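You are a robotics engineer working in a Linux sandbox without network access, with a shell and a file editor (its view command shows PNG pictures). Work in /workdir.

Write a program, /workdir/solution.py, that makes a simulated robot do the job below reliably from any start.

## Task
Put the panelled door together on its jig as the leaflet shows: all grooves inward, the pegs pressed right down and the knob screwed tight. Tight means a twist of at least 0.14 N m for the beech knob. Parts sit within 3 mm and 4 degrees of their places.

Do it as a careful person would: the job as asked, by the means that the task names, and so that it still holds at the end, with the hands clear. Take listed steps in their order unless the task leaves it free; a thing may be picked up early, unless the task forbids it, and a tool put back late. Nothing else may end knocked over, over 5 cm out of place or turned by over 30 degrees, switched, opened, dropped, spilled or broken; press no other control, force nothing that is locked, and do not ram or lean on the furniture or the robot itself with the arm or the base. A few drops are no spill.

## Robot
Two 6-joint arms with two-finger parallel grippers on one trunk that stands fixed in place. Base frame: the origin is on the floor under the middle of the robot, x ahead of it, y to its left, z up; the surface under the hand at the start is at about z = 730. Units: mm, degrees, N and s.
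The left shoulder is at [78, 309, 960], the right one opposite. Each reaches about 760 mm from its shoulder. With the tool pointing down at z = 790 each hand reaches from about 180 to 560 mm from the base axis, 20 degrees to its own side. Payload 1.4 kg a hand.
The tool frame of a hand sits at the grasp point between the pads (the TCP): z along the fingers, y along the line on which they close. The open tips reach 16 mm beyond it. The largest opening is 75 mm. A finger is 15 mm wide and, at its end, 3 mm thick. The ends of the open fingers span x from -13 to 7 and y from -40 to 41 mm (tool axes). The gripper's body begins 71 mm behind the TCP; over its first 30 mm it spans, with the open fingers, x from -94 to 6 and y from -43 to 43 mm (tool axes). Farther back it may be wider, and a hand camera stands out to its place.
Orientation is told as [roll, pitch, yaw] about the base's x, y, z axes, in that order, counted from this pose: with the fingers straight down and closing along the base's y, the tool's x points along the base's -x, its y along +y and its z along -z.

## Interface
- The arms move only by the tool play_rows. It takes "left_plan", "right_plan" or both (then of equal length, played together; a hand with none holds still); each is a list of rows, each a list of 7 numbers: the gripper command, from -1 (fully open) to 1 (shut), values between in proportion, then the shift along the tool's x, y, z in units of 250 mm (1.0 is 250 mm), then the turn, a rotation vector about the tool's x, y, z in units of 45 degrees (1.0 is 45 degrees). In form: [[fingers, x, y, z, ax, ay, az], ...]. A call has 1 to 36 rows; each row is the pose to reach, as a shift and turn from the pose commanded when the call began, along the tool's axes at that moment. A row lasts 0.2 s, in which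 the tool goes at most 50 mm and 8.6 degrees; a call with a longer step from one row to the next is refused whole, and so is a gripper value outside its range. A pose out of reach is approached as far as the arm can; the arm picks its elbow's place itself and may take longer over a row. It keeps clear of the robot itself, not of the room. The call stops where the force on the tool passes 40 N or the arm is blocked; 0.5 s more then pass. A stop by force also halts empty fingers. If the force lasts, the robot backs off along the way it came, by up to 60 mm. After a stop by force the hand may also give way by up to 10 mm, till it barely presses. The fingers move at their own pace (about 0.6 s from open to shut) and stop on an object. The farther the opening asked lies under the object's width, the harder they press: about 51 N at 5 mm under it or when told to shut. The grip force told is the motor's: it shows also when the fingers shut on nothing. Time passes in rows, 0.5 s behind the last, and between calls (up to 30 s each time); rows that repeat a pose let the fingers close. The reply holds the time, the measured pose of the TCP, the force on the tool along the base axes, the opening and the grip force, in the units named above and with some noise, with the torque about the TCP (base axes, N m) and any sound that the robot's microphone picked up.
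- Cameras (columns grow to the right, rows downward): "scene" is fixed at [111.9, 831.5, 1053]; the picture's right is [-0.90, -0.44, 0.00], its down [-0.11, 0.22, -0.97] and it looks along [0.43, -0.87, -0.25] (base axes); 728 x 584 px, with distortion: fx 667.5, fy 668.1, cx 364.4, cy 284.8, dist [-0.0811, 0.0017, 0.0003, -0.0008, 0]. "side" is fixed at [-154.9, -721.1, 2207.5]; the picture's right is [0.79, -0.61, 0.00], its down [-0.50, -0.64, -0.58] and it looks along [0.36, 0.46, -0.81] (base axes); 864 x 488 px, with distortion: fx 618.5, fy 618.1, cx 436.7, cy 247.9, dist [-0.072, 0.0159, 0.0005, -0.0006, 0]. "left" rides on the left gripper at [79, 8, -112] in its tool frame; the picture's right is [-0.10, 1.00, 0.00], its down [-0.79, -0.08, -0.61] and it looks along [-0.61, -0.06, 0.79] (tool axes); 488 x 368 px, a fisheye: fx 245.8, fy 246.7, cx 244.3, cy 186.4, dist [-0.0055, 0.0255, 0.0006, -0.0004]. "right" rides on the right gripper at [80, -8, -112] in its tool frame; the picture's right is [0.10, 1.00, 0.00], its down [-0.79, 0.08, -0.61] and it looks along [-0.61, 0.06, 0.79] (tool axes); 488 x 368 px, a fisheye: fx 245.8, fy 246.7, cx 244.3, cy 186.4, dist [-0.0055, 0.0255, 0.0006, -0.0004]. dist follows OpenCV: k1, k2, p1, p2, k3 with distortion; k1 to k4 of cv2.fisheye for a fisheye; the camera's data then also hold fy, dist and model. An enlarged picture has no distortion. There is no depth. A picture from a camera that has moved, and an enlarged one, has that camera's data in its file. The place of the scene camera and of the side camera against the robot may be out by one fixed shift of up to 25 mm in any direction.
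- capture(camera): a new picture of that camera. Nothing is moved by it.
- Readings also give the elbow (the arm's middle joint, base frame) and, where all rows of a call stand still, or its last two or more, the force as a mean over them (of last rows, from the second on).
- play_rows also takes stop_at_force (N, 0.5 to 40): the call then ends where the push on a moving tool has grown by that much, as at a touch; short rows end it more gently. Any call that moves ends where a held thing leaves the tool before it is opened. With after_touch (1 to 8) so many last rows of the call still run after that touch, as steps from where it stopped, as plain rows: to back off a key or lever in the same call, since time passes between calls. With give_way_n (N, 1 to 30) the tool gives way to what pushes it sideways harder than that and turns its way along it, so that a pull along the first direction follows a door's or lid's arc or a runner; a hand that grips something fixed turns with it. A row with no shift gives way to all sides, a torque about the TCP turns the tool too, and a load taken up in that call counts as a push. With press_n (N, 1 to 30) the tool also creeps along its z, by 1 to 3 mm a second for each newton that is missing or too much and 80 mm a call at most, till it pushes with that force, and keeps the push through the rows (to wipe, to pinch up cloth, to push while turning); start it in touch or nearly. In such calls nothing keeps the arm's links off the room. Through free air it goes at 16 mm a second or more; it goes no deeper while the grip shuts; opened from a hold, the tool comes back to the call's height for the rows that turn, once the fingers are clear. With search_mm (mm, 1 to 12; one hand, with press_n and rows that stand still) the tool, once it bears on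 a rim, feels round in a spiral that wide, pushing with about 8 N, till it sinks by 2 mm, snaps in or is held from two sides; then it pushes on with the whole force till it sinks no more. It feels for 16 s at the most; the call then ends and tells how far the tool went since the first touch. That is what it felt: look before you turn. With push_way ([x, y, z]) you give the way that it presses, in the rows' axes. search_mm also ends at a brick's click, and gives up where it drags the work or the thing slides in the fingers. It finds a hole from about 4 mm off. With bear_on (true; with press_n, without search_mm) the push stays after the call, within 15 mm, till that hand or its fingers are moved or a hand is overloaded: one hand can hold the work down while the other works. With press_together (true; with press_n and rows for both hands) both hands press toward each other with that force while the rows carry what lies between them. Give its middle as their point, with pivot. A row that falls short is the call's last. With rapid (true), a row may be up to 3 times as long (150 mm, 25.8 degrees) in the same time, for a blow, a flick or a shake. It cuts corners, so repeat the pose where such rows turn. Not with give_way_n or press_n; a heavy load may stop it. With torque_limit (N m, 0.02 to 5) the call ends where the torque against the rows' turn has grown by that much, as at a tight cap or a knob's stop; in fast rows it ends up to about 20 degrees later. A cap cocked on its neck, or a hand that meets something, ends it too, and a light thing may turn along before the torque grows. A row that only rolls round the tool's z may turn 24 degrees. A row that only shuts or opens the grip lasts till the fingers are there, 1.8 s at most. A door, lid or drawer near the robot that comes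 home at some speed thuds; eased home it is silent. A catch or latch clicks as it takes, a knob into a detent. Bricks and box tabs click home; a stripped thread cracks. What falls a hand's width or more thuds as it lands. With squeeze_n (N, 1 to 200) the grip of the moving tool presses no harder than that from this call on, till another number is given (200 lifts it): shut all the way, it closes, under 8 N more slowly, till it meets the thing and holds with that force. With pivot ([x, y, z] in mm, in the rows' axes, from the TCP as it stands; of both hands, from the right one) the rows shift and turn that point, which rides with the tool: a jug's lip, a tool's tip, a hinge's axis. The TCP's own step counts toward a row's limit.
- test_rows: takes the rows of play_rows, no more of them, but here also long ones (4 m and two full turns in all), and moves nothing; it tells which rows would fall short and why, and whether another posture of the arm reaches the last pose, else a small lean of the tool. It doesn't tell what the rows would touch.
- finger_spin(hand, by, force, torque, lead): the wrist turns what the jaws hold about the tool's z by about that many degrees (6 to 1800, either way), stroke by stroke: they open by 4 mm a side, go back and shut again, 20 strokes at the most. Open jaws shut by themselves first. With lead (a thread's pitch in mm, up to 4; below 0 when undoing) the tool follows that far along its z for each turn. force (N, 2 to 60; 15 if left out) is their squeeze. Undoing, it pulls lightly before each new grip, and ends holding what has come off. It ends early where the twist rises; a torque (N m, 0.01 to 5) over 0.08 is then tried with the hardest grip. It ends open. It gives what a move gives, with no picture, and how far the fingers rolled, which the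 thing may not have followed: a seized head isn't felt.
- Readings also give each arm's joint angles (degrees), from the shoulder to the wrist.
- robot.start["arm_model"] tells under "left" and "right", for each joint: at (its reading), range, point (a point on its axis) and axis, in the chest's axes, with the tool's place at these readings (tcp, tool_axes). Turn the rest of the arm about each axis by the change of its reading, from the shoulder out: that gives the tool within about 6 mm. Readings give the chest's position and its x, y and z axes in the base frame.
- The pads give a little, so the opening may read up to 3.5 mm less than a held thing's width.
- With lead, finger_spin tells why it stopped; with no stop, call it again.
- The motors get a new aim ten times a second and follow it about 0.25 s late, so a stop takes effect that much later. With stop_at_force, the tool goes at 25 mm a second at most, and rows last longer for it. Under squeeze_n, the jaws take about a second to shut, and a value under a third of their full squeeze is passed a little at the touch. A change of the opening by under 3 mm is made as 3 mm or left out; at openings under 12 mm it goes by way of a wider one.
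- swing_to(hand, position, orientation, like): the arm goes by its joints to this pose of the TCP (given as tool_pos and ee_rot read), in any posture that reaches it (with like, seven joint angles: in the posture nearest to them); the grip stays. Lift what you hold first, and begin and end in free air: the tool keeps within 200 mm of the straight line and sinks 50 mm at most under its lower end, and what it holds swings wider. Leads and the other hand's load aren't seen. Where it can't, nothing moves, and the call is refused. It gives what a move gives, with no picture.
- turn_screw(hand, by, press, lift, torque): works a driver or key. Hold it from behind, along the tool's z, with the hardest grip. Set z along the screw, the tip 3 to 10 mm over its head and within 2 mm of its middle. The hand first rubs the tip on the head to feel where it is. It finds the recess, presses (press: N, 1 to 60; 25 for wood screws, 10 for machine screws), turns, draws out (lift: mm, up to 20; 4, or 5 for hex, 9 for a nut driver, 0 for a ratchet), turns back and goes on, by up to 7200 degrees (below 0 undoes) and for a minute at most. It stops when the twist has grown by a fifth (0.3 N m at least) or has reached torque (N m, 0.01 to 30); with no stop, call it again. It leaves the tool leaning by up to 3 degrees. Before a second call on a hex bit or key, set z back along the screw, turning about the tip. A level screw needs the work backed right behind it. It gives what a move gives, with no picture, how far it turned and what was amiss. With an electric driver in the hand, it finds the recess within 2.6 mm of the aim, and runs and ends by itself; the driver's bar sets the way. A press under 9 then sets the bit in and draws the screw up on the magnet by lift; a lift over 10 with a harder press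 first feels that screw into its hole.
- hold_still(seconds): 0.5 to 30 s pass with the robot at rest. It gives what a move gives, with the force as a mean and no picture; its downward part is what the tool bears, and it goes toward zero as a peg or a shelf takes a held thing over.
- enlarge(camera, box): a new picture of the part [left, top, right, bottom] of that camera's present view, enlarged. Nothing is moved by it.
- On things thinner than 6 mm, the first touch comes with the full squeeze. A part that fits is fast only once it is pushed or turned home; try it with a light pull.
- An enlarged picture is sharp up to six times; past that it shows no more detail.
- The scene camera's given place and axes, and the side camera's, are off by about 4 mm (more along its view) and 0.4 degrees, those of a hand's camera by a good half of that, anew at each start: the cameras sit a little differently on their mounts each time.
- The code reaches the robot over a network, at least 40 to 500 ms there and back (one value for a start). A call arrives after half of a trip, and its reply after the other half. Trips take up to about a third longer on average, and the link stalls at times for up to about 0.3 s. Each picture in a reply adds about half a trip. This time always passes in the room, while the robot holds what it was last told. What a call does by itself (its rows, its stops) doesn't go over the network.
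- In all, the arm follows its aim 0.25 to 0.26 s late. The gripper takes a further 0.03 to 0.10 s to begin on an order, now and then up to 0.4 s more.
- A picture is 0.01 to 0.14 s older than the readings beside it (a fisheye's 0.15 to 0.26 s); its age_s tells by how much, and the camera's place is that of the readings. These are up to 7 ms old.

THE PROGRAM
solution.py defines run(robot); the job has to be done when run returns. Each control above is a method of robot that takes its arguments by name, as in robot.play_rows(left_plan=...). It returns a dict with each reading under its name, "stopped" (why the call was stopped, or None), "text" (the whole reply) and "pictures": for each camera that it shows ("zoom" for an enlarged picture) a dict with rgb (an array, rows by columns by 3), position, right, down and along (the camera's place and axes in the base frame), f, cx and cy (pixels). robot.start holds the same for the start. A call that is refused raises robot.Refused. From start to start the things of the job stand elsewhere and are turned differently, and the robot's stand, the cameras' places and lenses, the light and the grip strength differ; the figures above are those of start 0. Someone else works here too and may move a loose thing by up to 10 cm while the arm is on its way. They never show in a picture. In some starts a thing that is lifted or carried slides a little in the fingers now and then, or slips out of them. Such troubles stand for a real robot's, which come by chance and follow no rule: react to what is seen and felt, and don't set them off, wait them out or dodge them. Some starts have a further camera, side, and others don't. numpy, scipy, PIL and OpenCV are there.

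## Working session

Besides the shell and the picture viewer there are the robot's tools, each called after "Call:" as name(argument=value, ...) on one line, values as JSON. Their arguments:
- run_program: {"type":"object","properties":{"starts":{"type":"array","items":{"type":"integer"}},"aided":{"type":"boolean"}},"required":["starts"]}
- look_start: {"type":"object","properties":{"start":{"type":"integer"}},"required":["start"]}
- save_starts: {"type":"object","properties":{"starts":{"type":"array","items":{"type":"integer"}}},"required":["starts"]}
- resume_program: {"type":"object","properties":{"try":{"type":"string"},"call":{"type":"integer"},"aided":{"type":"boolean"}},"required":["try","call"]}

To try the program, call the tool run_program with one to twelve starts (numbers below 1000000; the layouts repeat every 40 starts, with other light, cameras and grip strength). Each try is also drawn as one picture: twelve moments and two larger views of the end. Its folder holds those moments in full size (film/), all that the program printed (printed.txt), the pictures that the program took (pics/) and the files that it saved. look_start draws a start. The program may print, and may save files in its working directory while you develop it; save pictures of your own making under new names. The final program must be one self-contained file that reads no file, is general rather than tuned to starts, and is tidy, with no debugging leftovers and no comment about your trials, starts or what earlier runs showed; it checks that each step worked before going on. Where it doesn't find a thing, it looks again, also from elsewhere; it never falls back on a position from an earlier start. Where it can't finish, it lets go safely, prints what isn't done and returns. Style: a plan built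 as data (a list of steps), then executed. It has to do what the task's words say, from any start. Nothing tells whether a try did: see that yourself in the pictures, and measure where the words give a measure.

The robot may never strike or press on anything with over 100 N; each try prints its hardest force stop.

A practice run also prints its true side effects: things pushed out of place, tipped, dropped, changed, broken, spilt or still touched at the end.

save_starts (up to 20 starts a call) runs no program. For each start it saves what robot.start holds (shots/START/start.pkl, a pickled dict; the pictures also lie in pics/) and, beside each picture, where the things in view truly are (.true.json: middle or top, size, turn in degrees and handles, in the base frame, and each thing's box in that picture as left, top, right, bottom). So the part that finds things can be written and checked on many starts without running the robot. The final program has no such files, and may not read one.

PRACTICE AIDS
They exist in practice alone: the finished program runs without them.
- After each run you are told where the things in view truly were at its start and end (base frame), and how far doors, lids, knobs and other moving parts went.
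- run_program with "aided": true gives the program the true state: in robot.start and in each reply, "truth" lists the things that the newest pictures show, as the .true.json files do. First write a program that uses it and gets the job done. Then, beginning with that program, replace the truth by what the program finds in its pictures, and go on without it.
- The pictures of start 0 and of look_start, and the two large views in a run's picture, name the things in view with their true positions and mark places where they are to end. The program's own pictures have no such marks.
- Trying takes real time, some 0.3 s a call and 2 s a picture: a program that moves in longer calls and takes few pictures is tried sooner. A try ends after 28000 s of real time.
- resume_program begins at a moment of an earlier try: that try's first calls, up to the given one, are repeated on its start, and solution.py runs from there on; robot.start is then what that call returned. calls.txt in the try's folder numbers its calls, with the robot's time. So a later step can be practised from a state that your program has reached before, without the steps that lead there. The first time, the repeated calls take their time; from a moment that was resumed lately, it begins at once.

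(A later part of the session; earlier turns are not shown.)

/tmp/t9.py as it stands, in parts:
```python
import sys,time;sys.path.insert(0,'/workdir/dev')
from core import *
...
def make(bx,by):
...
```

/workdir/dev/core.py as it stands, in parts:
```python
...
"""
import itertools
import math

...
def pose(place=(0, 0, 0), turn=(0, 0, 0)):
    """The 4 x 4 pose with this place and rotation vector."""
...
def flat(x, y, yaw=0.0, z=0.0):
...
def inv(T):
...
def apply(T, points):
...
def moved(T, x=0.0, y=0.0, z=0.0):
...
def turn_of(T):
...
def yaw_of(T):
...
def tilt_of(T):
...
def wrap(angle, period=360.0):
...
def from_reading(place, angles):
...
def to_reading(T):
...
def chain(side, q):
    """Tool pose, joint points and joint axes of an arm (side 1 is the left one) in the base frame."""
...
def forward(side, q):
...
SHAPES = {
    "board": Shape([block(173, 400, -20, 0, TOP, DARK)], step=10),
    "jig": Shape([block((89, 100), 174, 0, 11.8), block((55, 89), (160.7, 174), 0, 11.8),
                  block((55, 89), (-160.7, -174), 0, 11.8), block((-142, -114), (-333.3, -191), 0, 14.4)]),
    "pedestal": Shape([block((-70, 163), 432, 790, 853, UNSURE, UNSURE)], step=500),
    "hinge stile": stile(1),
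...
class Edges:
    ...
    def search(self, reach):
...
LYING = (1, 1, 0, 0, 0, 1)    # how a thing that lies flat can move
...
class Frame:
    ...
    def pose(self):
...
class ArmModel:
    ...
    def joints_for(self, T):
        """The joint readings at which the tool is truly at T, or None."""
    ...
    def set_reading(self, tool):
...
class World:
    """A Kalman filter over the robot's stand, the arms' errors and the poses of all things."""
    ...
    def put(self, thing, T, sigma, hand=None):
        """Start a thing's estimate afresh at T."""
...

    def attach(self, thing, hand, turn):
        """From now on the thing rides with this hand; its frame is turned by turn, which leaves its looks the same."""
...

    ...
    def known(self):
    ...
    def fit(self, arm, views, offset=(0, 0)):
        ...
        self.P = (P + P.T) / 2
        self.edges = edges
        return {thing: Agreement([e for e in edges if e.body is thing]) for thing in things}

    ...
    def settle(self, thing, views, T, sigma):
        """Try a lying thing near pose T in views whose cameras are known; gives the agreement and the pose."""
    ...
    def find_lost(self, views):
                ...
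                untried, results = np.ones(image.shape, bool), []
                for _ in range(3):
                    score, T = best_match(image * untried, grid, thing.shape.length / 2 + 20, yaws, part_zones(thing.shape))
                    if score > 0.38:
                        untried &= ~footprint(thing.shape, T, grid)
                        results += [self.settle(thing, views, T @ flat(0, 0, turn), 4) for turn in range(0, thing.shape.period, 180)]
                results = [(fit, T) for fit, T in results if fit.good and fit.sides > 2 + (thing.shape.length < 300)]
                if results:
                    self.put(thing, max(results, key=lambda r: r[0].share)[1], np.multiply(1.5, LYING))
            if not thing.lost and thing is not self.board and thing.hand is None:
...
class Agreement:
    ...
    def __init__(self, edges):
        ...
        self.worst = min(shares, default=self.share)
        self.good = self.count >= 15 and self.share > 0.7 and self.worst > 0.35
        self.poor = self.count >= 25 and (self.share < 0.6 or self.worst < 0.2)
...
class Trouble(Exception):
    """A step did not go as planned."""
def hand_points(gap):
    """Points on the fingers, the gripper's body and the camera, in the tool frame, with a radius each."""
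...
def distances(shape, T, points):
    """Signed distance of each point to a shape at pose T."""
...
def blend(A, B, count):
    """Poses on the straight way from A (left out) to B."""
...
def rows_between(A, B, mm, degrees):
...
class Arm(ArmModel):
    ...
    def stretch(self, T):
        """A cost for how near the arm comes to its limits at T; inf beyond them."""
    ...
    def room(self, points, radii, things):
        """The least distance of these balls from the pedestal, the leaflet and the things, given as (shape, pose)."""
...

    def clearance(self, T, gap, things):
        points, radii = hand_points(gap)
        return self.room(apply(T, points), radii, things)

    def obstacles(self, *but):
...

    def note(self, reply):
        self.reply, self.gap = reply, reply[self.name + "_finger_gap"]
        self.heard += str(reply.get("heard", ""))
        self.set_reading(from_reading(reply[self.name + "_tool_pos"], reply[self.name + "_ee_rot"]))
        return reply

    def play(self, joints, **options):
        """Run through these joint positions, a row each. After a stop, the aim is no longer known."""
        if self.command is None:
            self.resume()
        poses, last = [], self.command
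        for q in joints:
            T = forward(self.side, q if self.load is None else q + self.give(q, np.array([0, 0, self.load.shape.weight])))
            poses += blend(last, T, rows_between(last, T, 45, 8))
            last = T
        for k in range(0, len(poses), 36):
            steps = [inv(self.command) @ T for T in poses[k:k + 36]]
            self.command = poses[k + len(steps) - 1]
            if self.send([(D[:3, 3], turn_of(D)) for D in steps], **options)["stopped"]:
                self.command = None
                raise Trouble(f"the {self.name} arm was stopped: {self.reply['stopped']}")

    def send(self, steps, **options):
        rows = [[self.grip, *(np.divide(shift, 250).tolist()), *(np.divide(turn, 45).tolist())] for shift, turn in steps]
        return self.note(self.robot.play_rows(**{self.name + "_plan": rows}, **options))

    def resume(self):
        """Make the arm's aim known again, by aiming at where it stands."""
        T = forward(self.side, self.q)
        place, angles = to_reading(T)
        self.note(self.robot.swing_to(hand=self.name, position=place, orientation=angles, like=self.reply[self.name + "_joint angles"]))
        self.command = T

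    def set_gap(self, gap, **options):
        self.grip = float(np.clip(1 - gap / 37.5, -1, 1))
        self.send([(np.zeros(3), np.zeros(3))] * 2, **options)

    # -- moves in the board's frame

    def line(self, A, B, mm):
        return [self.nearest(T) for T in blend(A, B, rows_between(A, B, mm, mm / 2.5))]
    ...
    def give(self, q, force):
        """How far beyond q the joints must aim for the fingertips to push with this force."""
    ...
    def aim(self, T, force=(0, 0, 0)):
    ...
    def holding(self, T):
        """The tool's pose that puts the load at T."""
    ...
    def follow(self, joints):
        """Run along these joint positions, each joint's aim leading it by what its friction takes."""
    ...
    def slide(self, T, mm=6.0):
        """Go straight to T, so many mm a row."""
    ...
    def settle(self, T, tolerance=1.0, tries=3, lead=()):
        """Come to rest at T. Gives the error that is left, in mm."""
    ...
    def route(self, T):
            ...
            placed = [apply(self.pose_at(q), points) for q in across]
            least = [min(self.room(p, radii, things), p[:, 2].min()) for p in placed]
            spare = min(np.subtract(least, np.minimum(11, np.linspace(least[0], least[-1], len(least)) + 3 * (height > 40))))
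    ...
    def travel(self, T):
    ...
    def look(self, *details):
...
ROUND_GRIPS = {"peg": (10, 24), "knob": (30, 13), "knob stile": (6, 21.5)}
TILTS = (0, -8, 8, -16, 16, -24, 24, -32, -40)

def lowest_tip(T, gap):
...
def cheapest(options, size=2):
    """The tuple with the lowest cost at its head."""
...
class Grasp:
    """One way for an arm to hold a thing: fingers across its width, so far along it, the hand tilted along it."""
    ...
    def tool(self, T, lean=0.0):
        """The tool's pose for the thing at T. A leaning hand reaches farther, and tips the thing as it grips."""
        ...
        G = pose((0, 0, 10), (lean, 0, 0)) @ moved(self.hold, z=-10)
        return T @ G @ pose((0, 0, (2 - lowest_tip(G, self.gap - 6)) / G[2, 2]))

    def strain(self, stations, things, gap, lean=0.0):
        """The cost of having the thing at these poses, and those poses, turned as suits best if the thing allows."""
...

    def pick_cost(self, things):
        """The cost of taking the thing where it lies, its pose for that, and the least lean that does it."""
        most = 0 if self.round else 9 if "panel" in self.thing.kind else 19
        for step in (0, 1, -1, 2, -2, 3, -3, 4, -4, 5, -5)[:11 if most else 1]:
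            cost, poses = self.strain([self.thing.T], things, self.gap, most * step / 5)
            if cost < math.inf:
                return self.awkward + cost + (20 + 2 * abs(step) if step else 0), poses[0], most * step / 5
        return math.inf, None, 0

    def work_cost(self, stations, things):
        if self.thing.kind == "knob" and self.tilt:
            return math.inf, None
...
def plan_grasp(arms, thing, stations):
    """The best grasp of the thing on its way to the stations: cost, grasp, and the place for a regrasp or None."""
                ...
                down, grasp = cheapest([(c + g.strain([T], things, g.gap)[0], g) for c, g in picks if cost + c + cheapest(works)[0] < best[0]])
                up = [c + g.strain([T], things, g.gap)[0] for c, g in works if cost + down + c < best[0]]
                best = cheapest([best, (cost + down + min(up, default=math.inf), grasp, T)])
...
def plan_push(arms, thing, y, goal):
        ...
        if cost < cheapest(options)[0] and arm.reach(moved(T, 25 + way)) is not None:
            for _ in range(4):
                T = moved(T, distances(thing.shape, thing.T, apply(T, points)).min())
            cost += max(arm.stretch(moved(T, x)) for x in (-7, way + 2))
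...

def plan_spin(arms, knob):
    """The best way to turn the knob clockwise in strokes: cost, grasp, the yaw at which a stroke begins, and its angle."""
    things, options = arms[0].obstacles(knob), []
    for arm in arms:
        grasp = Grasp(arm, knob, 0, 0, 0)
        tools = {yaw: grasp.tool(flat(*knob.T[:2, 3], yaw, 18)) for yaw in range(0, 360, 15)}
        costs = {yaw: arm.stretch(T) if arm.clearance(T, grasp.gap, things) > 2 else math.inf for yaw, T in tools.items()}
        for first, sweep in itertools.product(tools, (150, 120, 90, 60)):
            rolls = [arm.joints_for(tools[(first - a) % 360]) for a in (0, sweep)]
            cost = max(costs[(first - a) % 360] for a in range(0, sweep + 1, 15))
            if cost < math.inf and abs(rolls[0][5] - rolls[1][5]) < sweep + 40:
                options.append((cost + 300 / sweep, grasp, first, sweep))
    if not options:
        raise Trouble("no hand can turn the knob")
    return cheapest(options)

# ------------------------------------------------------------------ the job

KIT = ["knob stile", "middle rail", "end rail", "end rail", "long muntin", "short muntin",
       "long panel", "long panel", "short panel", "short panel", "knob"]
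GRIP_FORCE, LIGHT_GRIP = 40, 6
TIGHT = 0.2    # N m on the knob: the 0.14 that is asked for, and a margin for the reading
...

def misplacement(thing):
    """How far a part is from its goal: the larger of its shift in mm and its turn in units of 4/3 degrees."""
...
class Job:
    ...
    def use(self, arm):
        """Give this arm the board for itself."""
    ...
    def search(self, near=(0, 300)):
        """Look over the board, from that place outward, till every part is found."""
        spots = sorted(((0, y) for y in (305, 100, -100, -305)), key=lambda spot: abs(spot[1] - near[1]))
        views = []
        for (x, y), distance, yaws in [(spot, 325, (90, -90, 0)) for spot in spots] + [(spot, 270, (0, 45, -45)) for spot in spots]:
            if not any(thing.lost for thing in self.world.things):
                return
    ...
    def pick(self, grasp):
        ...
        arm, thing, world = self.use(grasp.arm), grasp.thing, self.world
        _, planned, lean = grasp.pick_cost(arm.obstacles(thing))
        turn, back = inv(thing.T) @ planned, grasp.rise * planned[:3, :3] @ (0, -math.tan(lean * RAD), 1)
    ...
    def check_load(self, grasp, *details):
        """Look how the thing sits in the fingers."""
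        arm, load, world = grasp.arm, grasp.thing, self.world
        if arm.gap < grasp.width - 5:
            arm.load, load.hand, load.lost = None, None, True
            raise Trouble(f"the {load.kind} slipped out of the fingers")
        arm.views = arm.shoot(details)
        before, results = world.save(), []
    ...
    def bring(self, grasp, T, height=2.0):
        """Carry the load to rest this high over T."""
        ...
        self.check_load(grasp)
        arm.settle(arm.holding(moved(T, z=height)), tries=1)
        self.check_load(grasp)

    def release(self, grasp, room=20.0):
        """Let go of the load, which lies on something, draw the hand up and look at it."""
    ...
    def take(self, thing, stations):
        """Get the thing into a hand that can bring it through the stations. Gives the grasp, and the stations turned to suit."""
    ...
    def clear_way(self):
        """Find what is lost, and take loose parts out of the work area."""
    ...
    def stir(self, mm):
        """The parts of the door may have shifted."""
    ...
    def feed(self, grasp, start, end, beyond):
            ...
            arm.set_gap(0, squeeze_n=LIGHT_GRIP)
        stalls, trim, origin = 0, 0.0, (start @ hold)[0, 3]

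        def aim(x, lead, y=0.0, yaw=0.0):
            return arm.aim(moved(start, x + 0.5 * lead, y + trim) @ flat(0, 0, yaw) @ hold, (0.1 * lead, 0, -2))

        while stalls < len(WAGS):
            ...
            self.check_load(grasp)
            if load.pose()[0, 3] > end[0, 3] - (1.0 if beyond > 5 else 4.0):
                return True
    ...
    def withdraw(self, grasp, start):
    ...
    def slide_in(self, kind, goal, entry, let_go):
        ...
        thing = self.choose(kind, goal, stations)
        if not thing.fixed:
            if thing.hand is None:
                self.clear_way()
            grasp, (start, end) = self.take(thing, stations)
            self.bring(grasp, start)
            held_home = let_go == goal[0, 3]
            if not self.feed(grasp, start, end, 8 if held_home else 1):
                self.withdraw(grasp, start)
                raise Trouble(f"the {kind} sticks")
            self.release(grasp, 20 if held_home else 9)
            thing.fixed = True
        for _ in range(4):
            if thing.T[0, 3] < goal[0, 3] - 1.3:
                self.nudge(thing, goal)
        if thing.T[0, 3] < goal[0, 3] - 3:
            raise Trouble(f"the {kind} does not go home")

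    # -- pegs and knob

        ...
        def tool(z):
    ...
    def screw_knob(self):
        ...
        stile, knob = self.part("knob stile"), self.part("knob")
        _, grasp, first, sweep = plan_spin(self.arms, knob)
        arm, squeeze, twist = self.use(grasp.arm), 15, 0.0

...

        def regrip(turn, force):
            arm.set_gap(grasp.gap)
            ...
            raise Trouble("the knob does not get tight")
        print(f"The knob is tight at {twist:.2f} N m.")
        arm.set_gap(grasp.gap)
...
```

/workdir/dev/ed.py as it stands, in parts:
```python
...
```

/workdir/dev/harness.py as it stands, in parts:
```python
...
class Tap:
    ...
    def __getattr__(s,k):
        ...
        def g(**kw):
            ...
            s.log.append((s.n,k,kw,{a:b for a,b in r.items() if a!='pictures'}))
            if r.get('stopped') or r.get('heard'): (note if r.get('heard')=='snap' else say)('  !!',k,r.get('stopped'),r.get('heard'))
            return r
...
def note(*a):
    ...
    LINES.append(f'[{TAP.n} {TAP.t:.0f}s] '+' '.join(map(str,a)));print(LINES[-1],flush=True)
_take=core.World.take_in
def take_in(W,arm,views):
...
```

View /tmp/p.png

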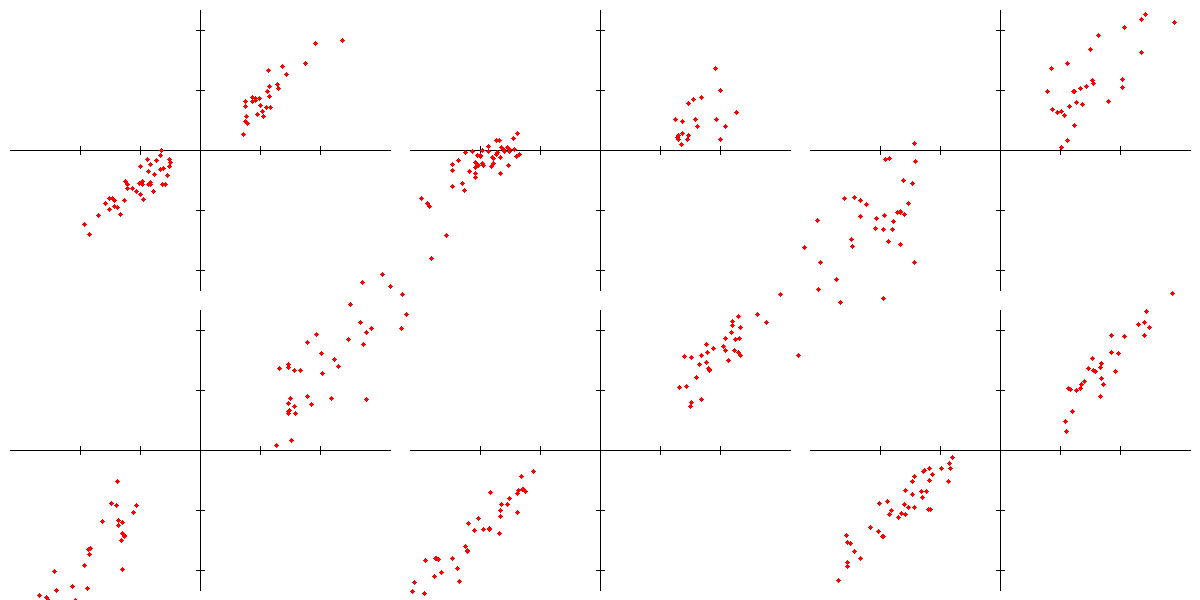

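```bash
cd /workdir; OMP_NUM_THREADS=1 python3 - <<'E'
import pickle,sys,re,collections
sys.path.insert(0,'dev')
from core import *
np.set_printoptions(precision=0,suppress=True,linewidth=200)
O=[o for o in pickle.load(open('runs/039_start45/probe.pkl','rb')) if 'other arm' not in o[4] and 'joint' not in o[4]]
R=[]
for s,T,q,c,t in O:
    b='body' in t;sh=float(re.search(r'short by ([\d.]+)',t)[1]) if b else 0
    _,pts,_=chain(s,q);w=pts[3]-(60,300*s,960);w5=pts[4]-(60,300*s,960)
    p,r=hand_points(50);d=distances(SHAPES['pedestal'],np.eye(4),apply(T,p))-r
    P=apply(T,p)-(60,300*s,960);P[:,2]-=P[:,2].clip(-110,20);ax=np.linalg.norm(P,axis=1)-r
    R.append((c,sh,np.hypot(*w5[:2]),w5[2],ax.min(),*p[ax.argmin()],*p[d.argmin()],q[2]))
R=np.array(R)
S=R[(R[:,0]>1)&(R[:,1]>0)];print(S[np.argsort(S[:,4])])
S=R[(R[:,0]>1)&(R[:,1]==0)];print(S[np.argsort(S[:,4])][:10])
E
```

```text
[[  25.   68.  123.   47.    6.   79.    0. -118.    7.  -42.  -35.  163.]
 [   5.   56.  164.   -6.   13.   79.    0. -118.    8.  -45.  -60.  158.]
 [   2.   51.   88.   39.   13.   79.    0. -118.   79.    0. -118.  171.]
 [  23.   51.  159.   51.   18.   79.    0. -118.    7.   36.  -19.  153.]
 [  22.   54.  154.   38.   20.   79.    0. -118.    8.  -52.  -48.  158.]
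 [   9.   35.  164.   10.   21.   79.    0. -118.    7.  -42.  -35.  157.]
 [  28.   44.  153.   27.   22.   79.    0. -118.   79.    0. -118.  160.]
 [  11.   59.  141.   35.   26.   79.    0. -118.    8.   46.  -40.  161.]
 [   8.    9.   99.   45.   28.   79.    0. -118.   79.    0. -118.  169.]
 [   2.   17.  131.   29.   29.   79.    0. -118.   79.    0. -118.  168.]
 [  12.   36.  177.   19.   29.   79.    0. -118.    8.   53.  -52.  152.]
 [   3.   17.  170.   24.   33.   79.    0. -118.    8.   50.  -45.  155.]
 [  23.   29.  154.   29.   33.   79.    0. -118.    8.  -53.  -56.  160.]
 [   4.   24.  189.  -16.   34.   79.    0. -118.    8.  -50.  -45.  151.]
 [  27.   32.  187.   45.   35.   79.    0. -118.    7.   39.  -27.  147.]
 [  10.   33.  163.   50.   36.   79.    0. -118.    7.   33.  -10.  151.]
 [   5.    8.  173.   -9.   36.   79.    0. -118.   79.    0. -118.  159.]
 [   5.   29.  189.   54.   38.   79.    0. -118.    7.  -31.    0.  145.]
 [  27.   29.  184.   52.   39.   79.    0. -118.    7.  -36.  -19.  147.]
 [  11.   29.  192.   30.   39.   79.    0. -118.    7.  -28.   16.  146.]
 [  23.   27.  190.   39.   40.   79.    0. -118.    7.  -33.  -10.  147.]
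 [   6.   15.  140.   19.   41.   79.    0. -118.   79.    0. -118.  167.]
 [   1.   11.  181.  -21.   41.   79.    0. -118.    8.   45.  -60.  153.]
 [   6.   24.  186.    7.   47.   79.    0. -118.    8.   50.  -45.  152.]
 [  23.    3.  193.    8.   55.   79.    0. -118.    8.  -53.  -52.  150.]
 [  19.    6.  208.   27.   57.   79.    0. -118.    7.   39.  -27.  145.]
 [   3.    3.  168.   49.   81.   79.    0. -118.    7.   25.  -19.  155.]
 [   3.    5.  233.   27.  145.  -56.   53.  -52.  -90.  -50.  -45.  134.]
 [   1.    5.  191.   19.  149.  -44.    0. -240.  -78.  -50.  -45.  152.]
 [   2.    3.  338.   46.  206.   79.    0. -118.  -26.  -33.  -10.  112.]
 [   2.    8.  279.   39.  235.  -44.    0. -240.  -35.  -36.  -19.  131.]]
[[  11.    0.  110.   43.   38.   79.    0. -118.    8.   50.  -45.  167.]
 [   7.    0.  164.   -8.   42.   79.    0. -118.   79.    0. -118.  161.]
 [  24.    0.  186.   -7.   45.   79.    0. -118.   79.    0. -118.  154.]
 [  20.    0.  197.   -5.   46.   79.    0. -118.    8.  -45.  -60.  151.]
 [  27.    0.  143.   42.   50.   79.    0. -118.   79.    0. -118.  161.]
 [  16.    0.  185.   11.   51.   79.    0. -118.    8.  -53.  -56.  153.]
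 [   9.    0.  203.  -21.   54.   79.    0. -118.   79.    0. -118.  151.]
 [   1.    0.  192.  -30.   56.   79.    0. -118.   79.    0. -118.  153.]
 [   4.    0.  170.    5.   57.   79.    0. -118.   79.    0. -118.  160.]
 [  37.    0.  214.   31.   63.   79.    0. -118.    7.  -28.   16.  142.]]
```

```bash
cd /workdir; OMP_NUM_THREADS=1 python3 - <<'E'
import pickle,sys,re,collections
sys.path.insert(0,'dev')
from core import *
np.set_printoptions(precision=0,suppress=True,linewidth=200)
for P in ((200.4,230.8,779.9),(199,230,773),(195.8,229.9,769.3)):
  T=from_reading(P,(14.9,-2.7,90))
  for g in (50,75):
    p,r=hand_points(g);d=distances(SHAPES['pedestal'],np.eye(4),apply(T,p))-r;print(g,d.min(),p[d.argmin()])
O=[o for o in pickle.load(open('runs/039_start45/probe.pkl','rb')) if 'other arm' not in o[4] and 'joint' not in o[4]]
for g in (50,75):
  R=[]
  for s,T,q,c,t in O:
    b='body' in t;sh=float(re.search(r'short by ([\d.]+)',t)[1]) if b else 0
    p,r=hand_points(g);d=distances(SHAPES['pedestal'],np.eye(4),apply(T,p))-r
    lens=np.linalg.norm(apply(T,(79,0,-118))[:2]-(60,300*s))
    if lens>88: R.append((d.min(),sh,*p[d.argmin()]))
  R=np.array(R);print(g,[(lo,int(((R[:,0]>=lo)&(R[:,0]<lo+3)).sum()),int(((R[:,0]>=lo)&(R[:,0]<lo+3)&(R[:,1]>0)).sum())) for lo in range(-18,15,3)])
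  S=R[R[:,1]>0];print(S[np.argsort(-S[:,0])][:12])
E
```

```text
50 -0.4470269599862604 [-30.  53. -52.]
75 -11.427529265621729 [-41.  62. -45.]
50 -1.8470269599862377 [-94.  53. -52.]
75 -13.377128608562316 [-67.  64. -48.]
50 -5.047026959986226 [-94.  53. -52.]
75 -17.057579985631037 [  8.  66. -52.]
50 [(-18, 0, 0), (-15, 0, 0), (-12, 0, 0), (-9, 38, 36), (-6, 40, 33), (-3, 46, 28), (0, 49, 10), (3, 33, 0), (6, 45, 0), (9, 41, 0), (12, 33, 0)]
[[  3.   3.   7.  25. -19.]
 [  3.   5. -90. -50. -45.]
 [  2.   3. -26. -33. -10.]
 [  2.   8. -35. -36. -19.]
 [  1.   5. -78. -50. -45.]
 [  1.   3.   7. -28.  16.]
 [  1.   5. -18.  31.   0.]
 [  1.   9. -26. -33. -10.]
 [  1.   3.   7.  31.   0.]
 [  0.   3.   8. -25. -45.]
 [ -0.   8. -15.  33. -10.]
 [ -0.   5.   7.  33. -10.]]
75 [(-18, 17, 17), (-15, 23, 22), (-12, 40, 28), (-9, 34, 19), (-6, 42, 12), (-3, 45, 4), (0, 43, 1), (3, 37, 3), (6, 33, 0), (9, 44, 0), (12, 36, 0)]
[[   6.    3.    8.  -38.  -45.]
 [   5.    3.    7.   38.  -19.]
 [   4.   12.    8.   38.  -45.]
 [   0.    5.  -26.   46.  -10.]
 [  -1.    5.  -90.  -62.  -45.]
 [  -1.    8.  -45.  -38.  -27.]
 [  -2.    5.    7.   38.  -19.]
 [  -3.    6.  -55.  -54.  -35.]
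 [  -4.    3.    7.   48.  -19.]
 [  -4.    3.   79.    0. -118.]
 [  -4.    5.    7.   44.    0.]
 [  -4.    5.    7.  -48.  -19.]]
```

```bash
cd /workdir; cat > /tmp/e1.py <<'E'
import sys;sys.path.insert(0,'/workdir/dev')
from ed import *
sub('5','''    def clearance(self, T, gap, things):
        points, radii = hand_points(gap)
        return self.room(apply(T, points), radii, things)
''','''    def allowance(self, q, gap):
        """How far the hand is, by its readings, from where the robot holds it off its own pedestal and shoulder."""
        T = forward(self.side, q)
        if T[0, 3] > 330:
            return math.inf
        points, radii = hand_points(gap)
        camera = np.linalg.norm(apply(T, (79, 0, -118))[:2] - self.shoulder[:2, 3])
        return min(camera - 88, (distances(SHAPES["pedestal"], np.eye(4), apply(T, points)) - radii).min() - 3)

    def clearance(self, T, gap, things):
        (points, radii), q = hand_points(gap), self.joints_for(T)
        return -math.inf if q is None else min(self.room(apply(T, points), radii, things), self.allowance(q, gap))
''')
between('5','''    def note(self, reply):''','''    def set_gap(''','''    def note(self, reply):
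        self.reply, self.gap = reply, reply[self.name + "_finger_gap"]
        self.heard += str(reply.get("heard", ""))
        self.set_reading(from_reading(reply[self.name + "_tool_pos"], reply[self.name + "_ee_rot"]))

    def play(self, joints):
        """Run through these joint positions, a row each."""
        weight = np.array([0, 0, 0 if self.load is None else self.load.shape.weight])
        aims = [forward(self.side, q + self.give(q, weight)) for q in joints]
        while aims:
            if self.command is None:
                self.resume()
            poses = [self.command]
            while aims and len(poses) + rows_between(poses[-1], aims[0], 45, 8) <= 37:
                poses += blend(poses[-1], aims[0], rows_between(poses[-1], aims.pop(0), 45, 8))
            self.command = poses[-1]
            self.send([(D[:3, 3], turn_of(D)) for D in inv(poses[0]) @ poses[1:]])

    def send(self, steps, **options):
        """Play rows. Where they are stopped or fall short, the arm's aim is no longer known."""
        rows = [[self.grip, *(np.divide(shift, 250).tolist()), *(np.divide(turn, 45).tolist())] for shift, turn in steps]
        self.note(self.robot.play_rows(**{self.name + "_plan": rows}, **options))
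        stopped = self.reply["stopped"]
        if stopped or "out of reach" in self.reply["text"]:
            self.command = None
        if stopped and self.load is not None:
            self.note(self.robot.play_rows(**{self.name + "_plan": [[self.grip] + [0.0] * 6] * 5}))
        if self.load is not None and self.gap < self.grasp.width - 5:
            thing, self.load = self.load, None
            self.world.let_fall(thing)
            raise Trouble(f"the {thing.kind} slipped out of the fingers")
        if stopped:
            raise Trouble(f"the {self.name} arm was {stopped}")

    def resume(self):
        """Make the arm's aim known again, by aiming at where it stands."""
        self.command = forward(self.side, self.q)
        place, angles = to_reading(self.command)
        with contextlib.suppress(self.robot.Refused):
            self.note(self.robot.swing_to(hand=self.name, position=place, orientation=angles, like=self.reply[self.name + "_joint angles"]))

''')
sub('1','import itertools\n','import contextlib\nimport itertools\n')
sub('5','''            least = [min(self.room(p, radii, things), p[:, 2].min()) for p in placed]''',
'''            least = [min(self.room(p, radii, things), p[:, 2].min(), self.allowance(q, self.gap) + 8) for p, q in zip(placed, across)]''')
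sub('4','''    def attach(self, thing, hand, turn):''','''    def let_fall(self, thing):
        """A held thing has left the fingers: it lies about there if it was down already, else it is lost."""
        T = thing.pose()
        self.put(thing, flat(T[0, 3], T[1, 3], yaw_of(T)), np.multiply(4, LYING))
        thing.lost = T[2, 3] > 5

    def attach(self, thing, hand, turn):''',
'''        self.edges = edges
''','')
sub('4','''        self.good = self.count >= 15 and self.share > 0.7 and self.worst > 0.35''','''        self.good = self.count >= 15 and self.share > 0.7 and self.worst > (0.35 if self.share < 0.85 else 0.2)''')
sub('7','''        if arm.gap < grasp.width - 5:
            arm.load, load.hand, load.lost = None, None, True
            raise Trouble(f"the {load.kind} slipped out of the fingers")
''','')
sub('7','''        arm.settle(arm.holding(moved(T, z=height)), tries=1)
        self.check_load(grasp)
''','''        for _ in range(3):
            arm.settle(arm.holding(moved(T, z=height)), tries=1)
            self.check_load(grasp)
            if np.linalg.norm(grasp.thing.pose()[:3, 3] - moved(T, z=height)[:3, 3]) < 4.5:
                return
            arm.slide(arm.holding(moved(T, z=height + 8)))
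        raise Trouble(f"the {grasp.thing.kind} does not come down at its place")
''')
between('7','''        spots = sorted(((0, y)''','''            if not any(thing.lost''','''        rounds = [([(0, y) for y in (305, 100, -100, -305)], 325, (90, -90, 0)),
                  (list(itertools.product((-100, 100), (330, 110, -110, -330))), 290, (0, 45, -45))]
        views = []
        for (x, y), distance, yaws in [(spot, *how) for spots, *how in rounds for spot in sorted(spots, key=lambda s: math.dist(s, near))]:
''')
sub('7','''            if load.pose()[0, 3] > end[0, 3] - (1.0 if beyond > 5 else 4.0):''','''            if load.pose()[2, 3] > 5:
                break
            if load.pose()[0, 3] > end[0, 3] - (1.0 if beyond > 5 else 4.0):''')
between('7','''        if not thing.fixed:
            if thing.hand is None:''','''        for _ in range(4):
            if thing.T[0, 3] < goal''','''        if not thing.fixed:
            if thing.hand is None:
                self.clear_way()
            grasp, (start, end) = self.take(thing, stations)
            self.bring(grasp, start)
            held_home = let_go == goal[0, 3]
            try:
                if not self.feed(grasp, start, end, 8 if held_home else 1):
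                    raise Trouble(f"the {kind} sticks")
            except Trouble:
                if thing.hand is None:
                    thing.fixed = not thing.lost and thing.T[0, 3] > entry + 12
                else:
                    self.withdraw(grasp, start)
                raise
            self.release(grasp, 20 if held_home else 9)
            thing.fixed = True
''')
between('6','def plan_spin(arms, knob):',None,'''def plan_spin(arms, knob):
    """The best way to turn the knob clockwise in strokes: cost, grasp, the yaw at which a stroke begins, and its angle.

    Last comes the turn at which a short firm stroke begins: there the pads close along x, and can push the stile too.
    """
    things, options = arms[0].obstacles(knob), []
    for arm in arms:
        grasp = Grasp(arm, knob, 0, 0, 0)
        tools = {yaw: grasp.tool(flat(*knob.T[:2, 3], yaw, 18)) for yaw in range(0, 360, 15)}
        costs = {yaw: arm.stretch(T) if arm.clearance(T, grasp.gap, things) > 2 else math.inf for yaw, T in tools.items()}
        for first, sweep in itertools.product(tools, (150, 120, 90, 60)):
            rolls = [arm.joints_for(tools[(first - a) % 360]) for a in (0, sweep)]
            cost = max(costs[(first - a) % 360] for a in range(0, sweep + 1, 15))
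            if cost < math.inf and abs(rolls[0][5] - rolls[1][5]) < sweep + 40:
                askew, firm = min((abs(wrap(first - a - FIRM_STROKE / 2 - 90, 180)), a) for a in range(0, sweep - FIRM_STROKE + 1, 15))
                options.append((cost + 300 / sweep + askew / 8, grasp, first, sweep, firm))
    if not options:
        raise Trouble("no hand can turn the knob")
    return cheapest(options)
''')
sub('6','''TILTS = (''','''FIRM_STROKE = 30
TILTS = (''')
between('7','''        def regrip(turn, force):''','''        print(f"The knob is tight''','''        def regrip(turn, begin, force):
            arm.set_gap(grasp.gap)
            arm.follow([arm.aim(tool(a)) for a in np.linspace(turn, begin, 2 + abs(turn - begin) // 8)[1:]])
            self.stir(0.7)
            arm.look()
            if np.abs(arm.pose() - tool(begin))[:3, 3].max() > (3.5 if force == SPIN_GRIP else 2):
                arm.settle(tool(begin), tries=1)
            grip(force)

        arm.set_gap(grasp.gap)
        arm.travel(moved(tool(0), z=grasp.rise))
        arm.look()
        arm.settle(tool(0), lead=arm.line(arm.pose(), moved(tool(0), z=3), 6))
        grip(squeeze)
        for _ in range(3600 // sweep):
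            firm = squeeze > SPIN_GRIP
            angles = np.linspace(begin, begin + FIRM_STROKE, 10) if firm else np.linspace(0, sweep, 2 + sweep // 8)
            arm.follow([arm.aim(tool(a), (firm * min(k + 1, 4), 0, -1.5)) for k, a in enumerate(angles[1:])])
            twist, turn = arm.reply[arm.name + "_moment"][2], round(angles[-1])
            if firm:
                shut_joints(turn - 1)
            if firm and twist > TIGHT:
                break
            knob.T = moved(knob.T, z=-min((turn - angles[0]) / 360, knob.T[2, 3] - 20))
            squeeze = min(max(squeeze + 7, 25), 46) if twist > 0.065 else SPIN_GRIP
            regrip(turn, begin if squeeze > SPIN_GRIP else 0, squeeze)
        else:
            raise Trouble("the knob does not get tight")
''')
sub('7','''_, grasp, first, sweep = plan_spin(self.arms, knob)
        arm, squeeze, twist = self.use(grasp.arm), 15, 0.0''','''_, grasp, first, sweep, begin = plan_spin(self.arms, knob)
        arm, squeeze = self.use(grasp.arm), SPIN_GRIP''',
'GRIP_FORCE, LIGHT_GRIP = 40, 6','GRIP_FORCE, SPIN_GRIP, LIGHT_GRIP = 40, 15, 6')
E
python3 /tmp/e1.py && sh dev/build.sh; grep -n "edges" dev/dbg.py dev/harness.py | head; cat /tmp/t9.py; cat dev/build.sh
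```

```text
dev/dbg.py:8:        for e in world.edges:
dev/harness.py:24:    objs=[job]+job.arms;keep=[o.robot for o in objs];rep=[(a.reply,getattr(a,'views',None)) for a in job.arms];ed=job.world.__dict__.pop('edges',None)
dev/harness.py:33:    job.world.edges=ed
import sys,time;sys.path.insert(0,'/workdir/dev')
from core import *
import pickle,dbg
np.set_printoptions(precision=1,suppress=True,linewidth=170)
class R: start=pickle.load(open(f'/workdir/shots/0/start.pkl','rb'))
def make(bx,by):
    job=Job(R);W=job.world;W.base.T=inv(flat(bx,by,0,750))
    W.things=W.things[:3]
    for k,x,y,yaw in dbg.LAYOUT:
        if k!="hinge stile": W.add_thing(k,flat(x,y,yaw),1)
    for x,y in PEG_RACK: W.add_thing('peg',flat(x,y,0,2),1)
    return job
S=[('middle rail',[flat(-43,26),flat(-11,26)],flat(-12,26)),('end rail',[flat(-43,-140),flat(-11,-140)],flat(-12,-140)),('end rail',[flat(-43,140,180),flat(-11,140,180)],flat(-12,140,180))]
for k,x0,x1,x2 in (('panel',-105,10,26.5),('muntin',-92,-27,-12),('panel',-105,-67,-50.5)):
    S+=[(f'{n} {k}',[flat(x0,y,90),flat(x1,y,90)],flat(x2,y,90)) for n,y in (('short',82),('long',-56))]
S+=[('knob stile',[flat(-124,0,90),flat(-93,0,90)],flat(-93,0,90))]
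S+=[('peg',[flat(x,y,0,22),flat(x,y,0,5)],flat(x,y,0,0)) for x,y in ((-90,138),(66,138),(-90,-138),(66,-138))]
S+=[('knob',[flat(-93,26,0,34),flat(-93,26,0,20)],flat(-93,26,0,20))]
if __name__=='__main__':
  for a in sys.argv[1:]:
    bx,by=map(int,a.split(','));job=make(bx,by);print('==',bx,by)
    for kind,st,goal in S:
        t0=time.time();out=''
        c=[t for t in job.world.things if t.kind==kind and t.goal is None]
        plans=[plan_grasp(job.arms,t,st) for t in c];i=int(np.argmin([p[0] for p in plans]));p=plans[i];t=c[i]
        for n in range(3):
            if p[1] is None: out+=' NONE';break
            g=p[1];pc=g.pick_cost(g.arm.obstacles(t));out+=f' [{p[0]:.1f} {g.arm.name[0]} yaw{yaw_of(g.tool(pc[1])@TOOL_DOWN):.0f} off{g.offset:.0f} tilt{g.tilt} lean{pc[2]:.0f}]'
            if p[2] is None: break
            t.T=p[2];out+=f' via {t.T[:2,3]}{yaw_of(t.T):.0f}';p=plan_grasp(job.arms,t,st)
        t.T=t.goal=goal;print(f'{kind:12s} {time.time()-t0:.1f}s',out)
#!/bin/sh
cd /workdir/dev; cat src/[0-9]*.py > core.py
```

```bash
cd /workdir; python3 - <<'E'
s=open('dev/harness.py').read()
s=s.replace("_take=core.World.take_in","""_ne=core.World.normal_equations
def ne(W,arm,edges,scale): W.edges=edges;return _ne(W,arm,edges,scale)
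core.World.normal_equations=ne
_take=core.World.take_in""")
s=s.replace("if r.get('stopped') or r.get('heard'):","if 'out of reach' in r.get('text',''): say('  !!',[l for l in r['text'].split('\\n') if 'out of reach' in l][0][:170])\n            if r.get('stopped') or r.get('heard'):")
open('dev/harness.py','w').write(s)
E
cat > /tmp/t10.py <<'E'
import sys;sys.path.insert(0,'/tmp')
from t9 import *
def run(bx,by,seed):
    job=make(bx,by);rng=np.random.default_rng(seed);line=f'{bx},{by} s{seed}:'
    for a in job.arms: a.errors[0]=rng.normal(size=6)*[.7,.7,.7,2,2,2]
    for kind,st,goal in S:
        c=[t for t in job.world.things if t.kind==kind and t.goal is None]
        plans=[plan_grasp(job.arms,t,st) for t in c];i=int(np.argmin([p[0] for p in plans]));p=plans[i];t=c[i];out=''
        for n in range(3):
            if p[1] is None: out+='NONE';break
            g=p[1];pc=g.pick_cost(g.arm.obstacles(t))
            if pc[2] or abs(g.tilt)>24: out+=f'l{pc[2]:.0f}t{g.tilt}'
            if p[2] is None: break
            t.T=p[2];out+='v';p=plan_grasp(job.arms,t,st)
        t.T=t.goal=goal
        if out: line+=f" {''.join(w[0] for w in kind.split())}:{out}"
    try: c,g,f,sw,fi=plan_spin(job.arms,t);line+=f' spin {g.arm.name[0]} {f} {sw} firm@{f-fi-15}'
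    except Trouble: line+=' NOSPIN'
    print(line,flush=True)
if __name__=='__main__':
  for a in sys.argv[1:]:
    for seed in range(3): run(*map(int,a.split(',')),seed)
E
OMP_NUM_THREADS=1 python3 - <<'E'
import sys;sys.path.insert(0,'/workdir/dev')
from harness import *
for f in ('038_start45/snap_488','038_start42/snap_715','031_start8/snap_684'):
    j=load(f'/workdir/runs/{f}.pkl')
    for a in j.arms: print(f,a.name,a.errors[0])
E
export OMP_NUM_THREADS=1; (time python3 /tmp/t10.py 335,-45 335,5 335,105 > /tmp/o1) 2>&1 | grep real & python3 /tmp/t10.py 485,-45 485,105 485,5 > /tmp/o2; wait; cat /tmp/o1 /tmp/o2
```

```text
038_start45/snap_488 left [ 0.4   0.18  0.22 -3.51 -1.82 -0.82]
038_start45/snap_488 right [-1.23  0.8   0.1  -1.29 -1.2   0.77]
038_start42/snap_715 left [-1.46  0.53 -0.03  2.86 -2.79  3.73]
038_start42/snap_715 right [ 0.64  1.53 -2.06  3.88  0.88 -0.8 ]
031_start8/snap_684 left [-1.55  0.36  0.11  2.01 -1.64 -0.36]
031_start8/snap_684 right [ 1.35  0.42 -0.04 -0.33  0.96 -1.69]
real	3m27.521s
335,-45 s0: er:v er:v sm:l19t0v spin r 90 120 firm@75
335,-45 s1: er:v er:v sm:NONE spin r 90 150 firm@75
335,-45 s2: er:v er:v sp:l0t-40 sm:NONE spin r 90 120 firm@75
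335,5 s0: er:v sm:l19t0v spin l 60 150 firm@-75
335,5 s1: er:v sm:NONE spin l 60 150 firm@-75
335,5 s2: er:v lp:vvv sm:NONE lp:vvv spin l 60 150 firm@-75
335,105 s0: er:v sm:l19t0v k:v spin l 60 150 firm@-75
335,105 s1: er:v sm:NONE spin l 60 150 firm@-75
335,105 s2: er:v lp:l0t-40 sm:NONE sp:l0t-32 spin l 60 150 firm@-75
485,-45 s0: er:v er:v lp:l7t0v ks:l0t-40 p:l0t-40 spin r 120 150 firm@90
485,-45 s1: er:v er:v lp:l7t0v ks:l0t-40 p:l0t-40 spin r 105 150 firm@90
485,-45 s2: er:v er:v lp:l7t0v ks:l0t-40 p:l0t-40 spin r 120 150 firm@90
485,105 s0: er:v sp:v lp:l7t0v ks:l0t-32 k:v spin l 45 150 firm@-90
485,105 s1: er:v sp:v lp:l7t0v ks:l0t-32 k:v spin l 45 150 firm@-90
485,105 s2: er:v sp:v lp:l7t0v ks:l0t-32 k:v spin l 45 150 firm@-90
485,5 s0: er:v er:v sp:v lp:l7t0v ks:l0t-40v p:v spin l 30 150 firm@-90
485,5 s1: er:v er:v sp:v lp:l7t0v ks:l0t-40v p:v spin l 30 150 firm@-90
485,5 s2: er:v er:v sp:v lp:l7t0v ks:l0t-40v spin l 45 150 firm@-90
```

```bash
cd /workdir; cat > /tmp/e2.py <<'E'
import sys;sys.path.insert(0,'/workdir/dev')
from ed import *
between('6','''    def pick_cost(self, things):''','''    def work_cost(''','''    def pick_cost(self, things):
        """The cost of taking the thing where it lies, its pose for that, and the least lean and widest gap that do it."""
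        most = 0 if self.round else 9 if "panel" in self.thing.kind else 28
        leans = sorted(range(-most, most + 1, 3 if most == 9 else 4), key=abs)
        for extra, lean, gap in [(0, 0, self.gap)] + [(20 + abs(lean) / 2 if lean else 4, lean, self.width + 12) for lean in leans]:
            cost, poses = self.strain([self.thing.T], things, gap, lean)
            if cost < math.inf:
                return self.awkward + cost + extra, poses[0], lean, gap
        return math.inf, None, 0, 0

''')
sub('6','lowest_tip(G, self.gap - 6)','lowest_tip(G, self.width + 8)',
'up = [c + g.strain([T], things, g.gap)[0] for c, g in works','up = [c + g.awkward + g.strain([T], things, g.gap)[0] for c, g in works')
sub('7','''        _, planned, lean = grasp.pick_cost(arm.obstacles(thing))''','''        _, planned, lean, gap = grasp.pick_cost(arm.obstacles(thing))''',
'''        arm.set_gap(grasp.gap)
        arm.travel(moved(grasp.tool(planned, lean), *back))''','''        arm.set_gap(gap)
        arm.travel(moved(grasp.tool(planned, lean), *back))''',
'''            arm.set_gap(grasp.gap)
            arm.slide(moved(tool, *back))''','''            arm.set_gap(gap)
            arm.slide(moved(tool, *back))''')
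sub('7','''def misplacement(thing):''','''def tipped(T, lean, ahead=21.6):
    """A panel's pose T, tipped forward on its leading edge: so the hand that holds it leans away from the robot."""
    edge = pose((T[0, 3] + ahead, 0, 0))
    return edge @ pose(turn=(0, lean, 0)) @ inv(edge) @ T


def misplacement(thing):''',
'''        stalls, trim, origin = 0, 0.0, (start @ hold)[0, 3]

        def aim(x, lead, y=0.0, yaw=0.0):
            return arm.aim(moved(start, x + 0.5 * lead, y + trim) @ flat(0, 0, yaw) @ hold, (0.1 * lead, 0, -2))
''','''        level = moved(end, start[0, 3] - end[0, 3])
        stalls, trim, origin = 0, 0.0, (level @ hold)[0, 3]

        def aim(x, lead, y=0.0, yaw=0.0):
            T = moved(level, x + 0.5 * lead, y + trim) @ flat(0, 0, yaw)
            return arm.aim(tipped(T, np.clip(tilt_of(start) - x - lead, 0, tilt_of(start))) @ hold, (0.1 * lead, 0, -2))
''','''            if load.pose()[2, 3] > 5:''','''            if load.pose()[2, 3] > 5 + tilt_of(start) / 4:''',
'''            grasp, (start, end) = self.take(thing, stations)
''','''            if "panel" in kind:
                grasps, things = Grasp.options(self.arms, thing), self.arms[0].obstacles(thing)
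                stations[0] = cheapest([(lean / 2 + min(g.work_cost([T, stations[1]], things)[0] for g in grasps), T)
                                        for lean in (0, 4, 8, 12) for T in [tipped(stations[0], lean)]])[1]
            grasp, (start, end) = self.take(thing, stations)
''')
E
python3 /tmp/e2.py && sh dev/build.sh; python3 - <<'E'
s=open('/tmp/t10.py').read()
s=s.replace("        plans=[","""        if 'panel' in kind:
            gs,th=Grasp.options(job.arms,c[0]),job.arms[0].obstacles(c[0])
            T=cheapest([(lean / 2 + min(g.work_cost([T, st[1]], th)[0] for g in gs), T) for lean in (0, 4, 8, 12) for T in [tipped(st[0], lean)]])[1];st=[T,st[1]]
            if tilt_of(T)>1: line+=f' tip{tilt_of(T):.0f}'
        plans=[""").replace("range(3): run","range(1,4): run")
open('/tmp/t10.py','w').write(s)
E
export OMP_NUM_THREADS=1; python3 /tmp/t10.py 335,-45 335,5 > /tmp/o1 & python3 /tmp/t10.py 335,105 385,-45 > /tmp/o2; wait; cat /tmp/o1 /tmp/o2
```

```text
335,-45 s1: er:v er:v sm:l-20t0v spin r 90 150 firm@75
335,-45 s2: er:v er:v tip4 tip4 sm:l24t-24v tip4 tip4 spin r 90 120 firm@75
335,-45 s3: er:v er:v sm:l-20t0v spin r 90 120 firm@75
335,5 s1: er:v sm:l-20t0v spin l 60 150 firm@-75
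335,5 s2: er:v tip4 tip4 sm:l24t-32v tip4 tip4 spin l 60 150 firm@-75
335,5 s3: er:v sm:l-20t0v spin l 60 150 firm@-75
335,105 s1: er:v tip4 sm:l-20t0v tip4 spin l 60 150 firm@-75
335,105 s2: er:v tip4 tip4 sm:l24t16v tip4 tip4 spin l 60 150 firm@-75
335,105 s3: er:v sm:l20t-8v sp:v spin l 60 150 firm@-75
385,-45 s1: er:v er:v spin r 120 150 firm@90
385,-45 s2: er:v er:v spin r 120 150 firm@90
385,-45 s3: er:v er:v spin l 15 150 firm@-90
```

```bash
cd /workdir; cat > solution.py <<'E'
import sys;sys.path.insert(0,'/workdir/dev')
from harness import *
def run(robot):
    steps(robot,tries=3)
E
```

```text
(no output)
```

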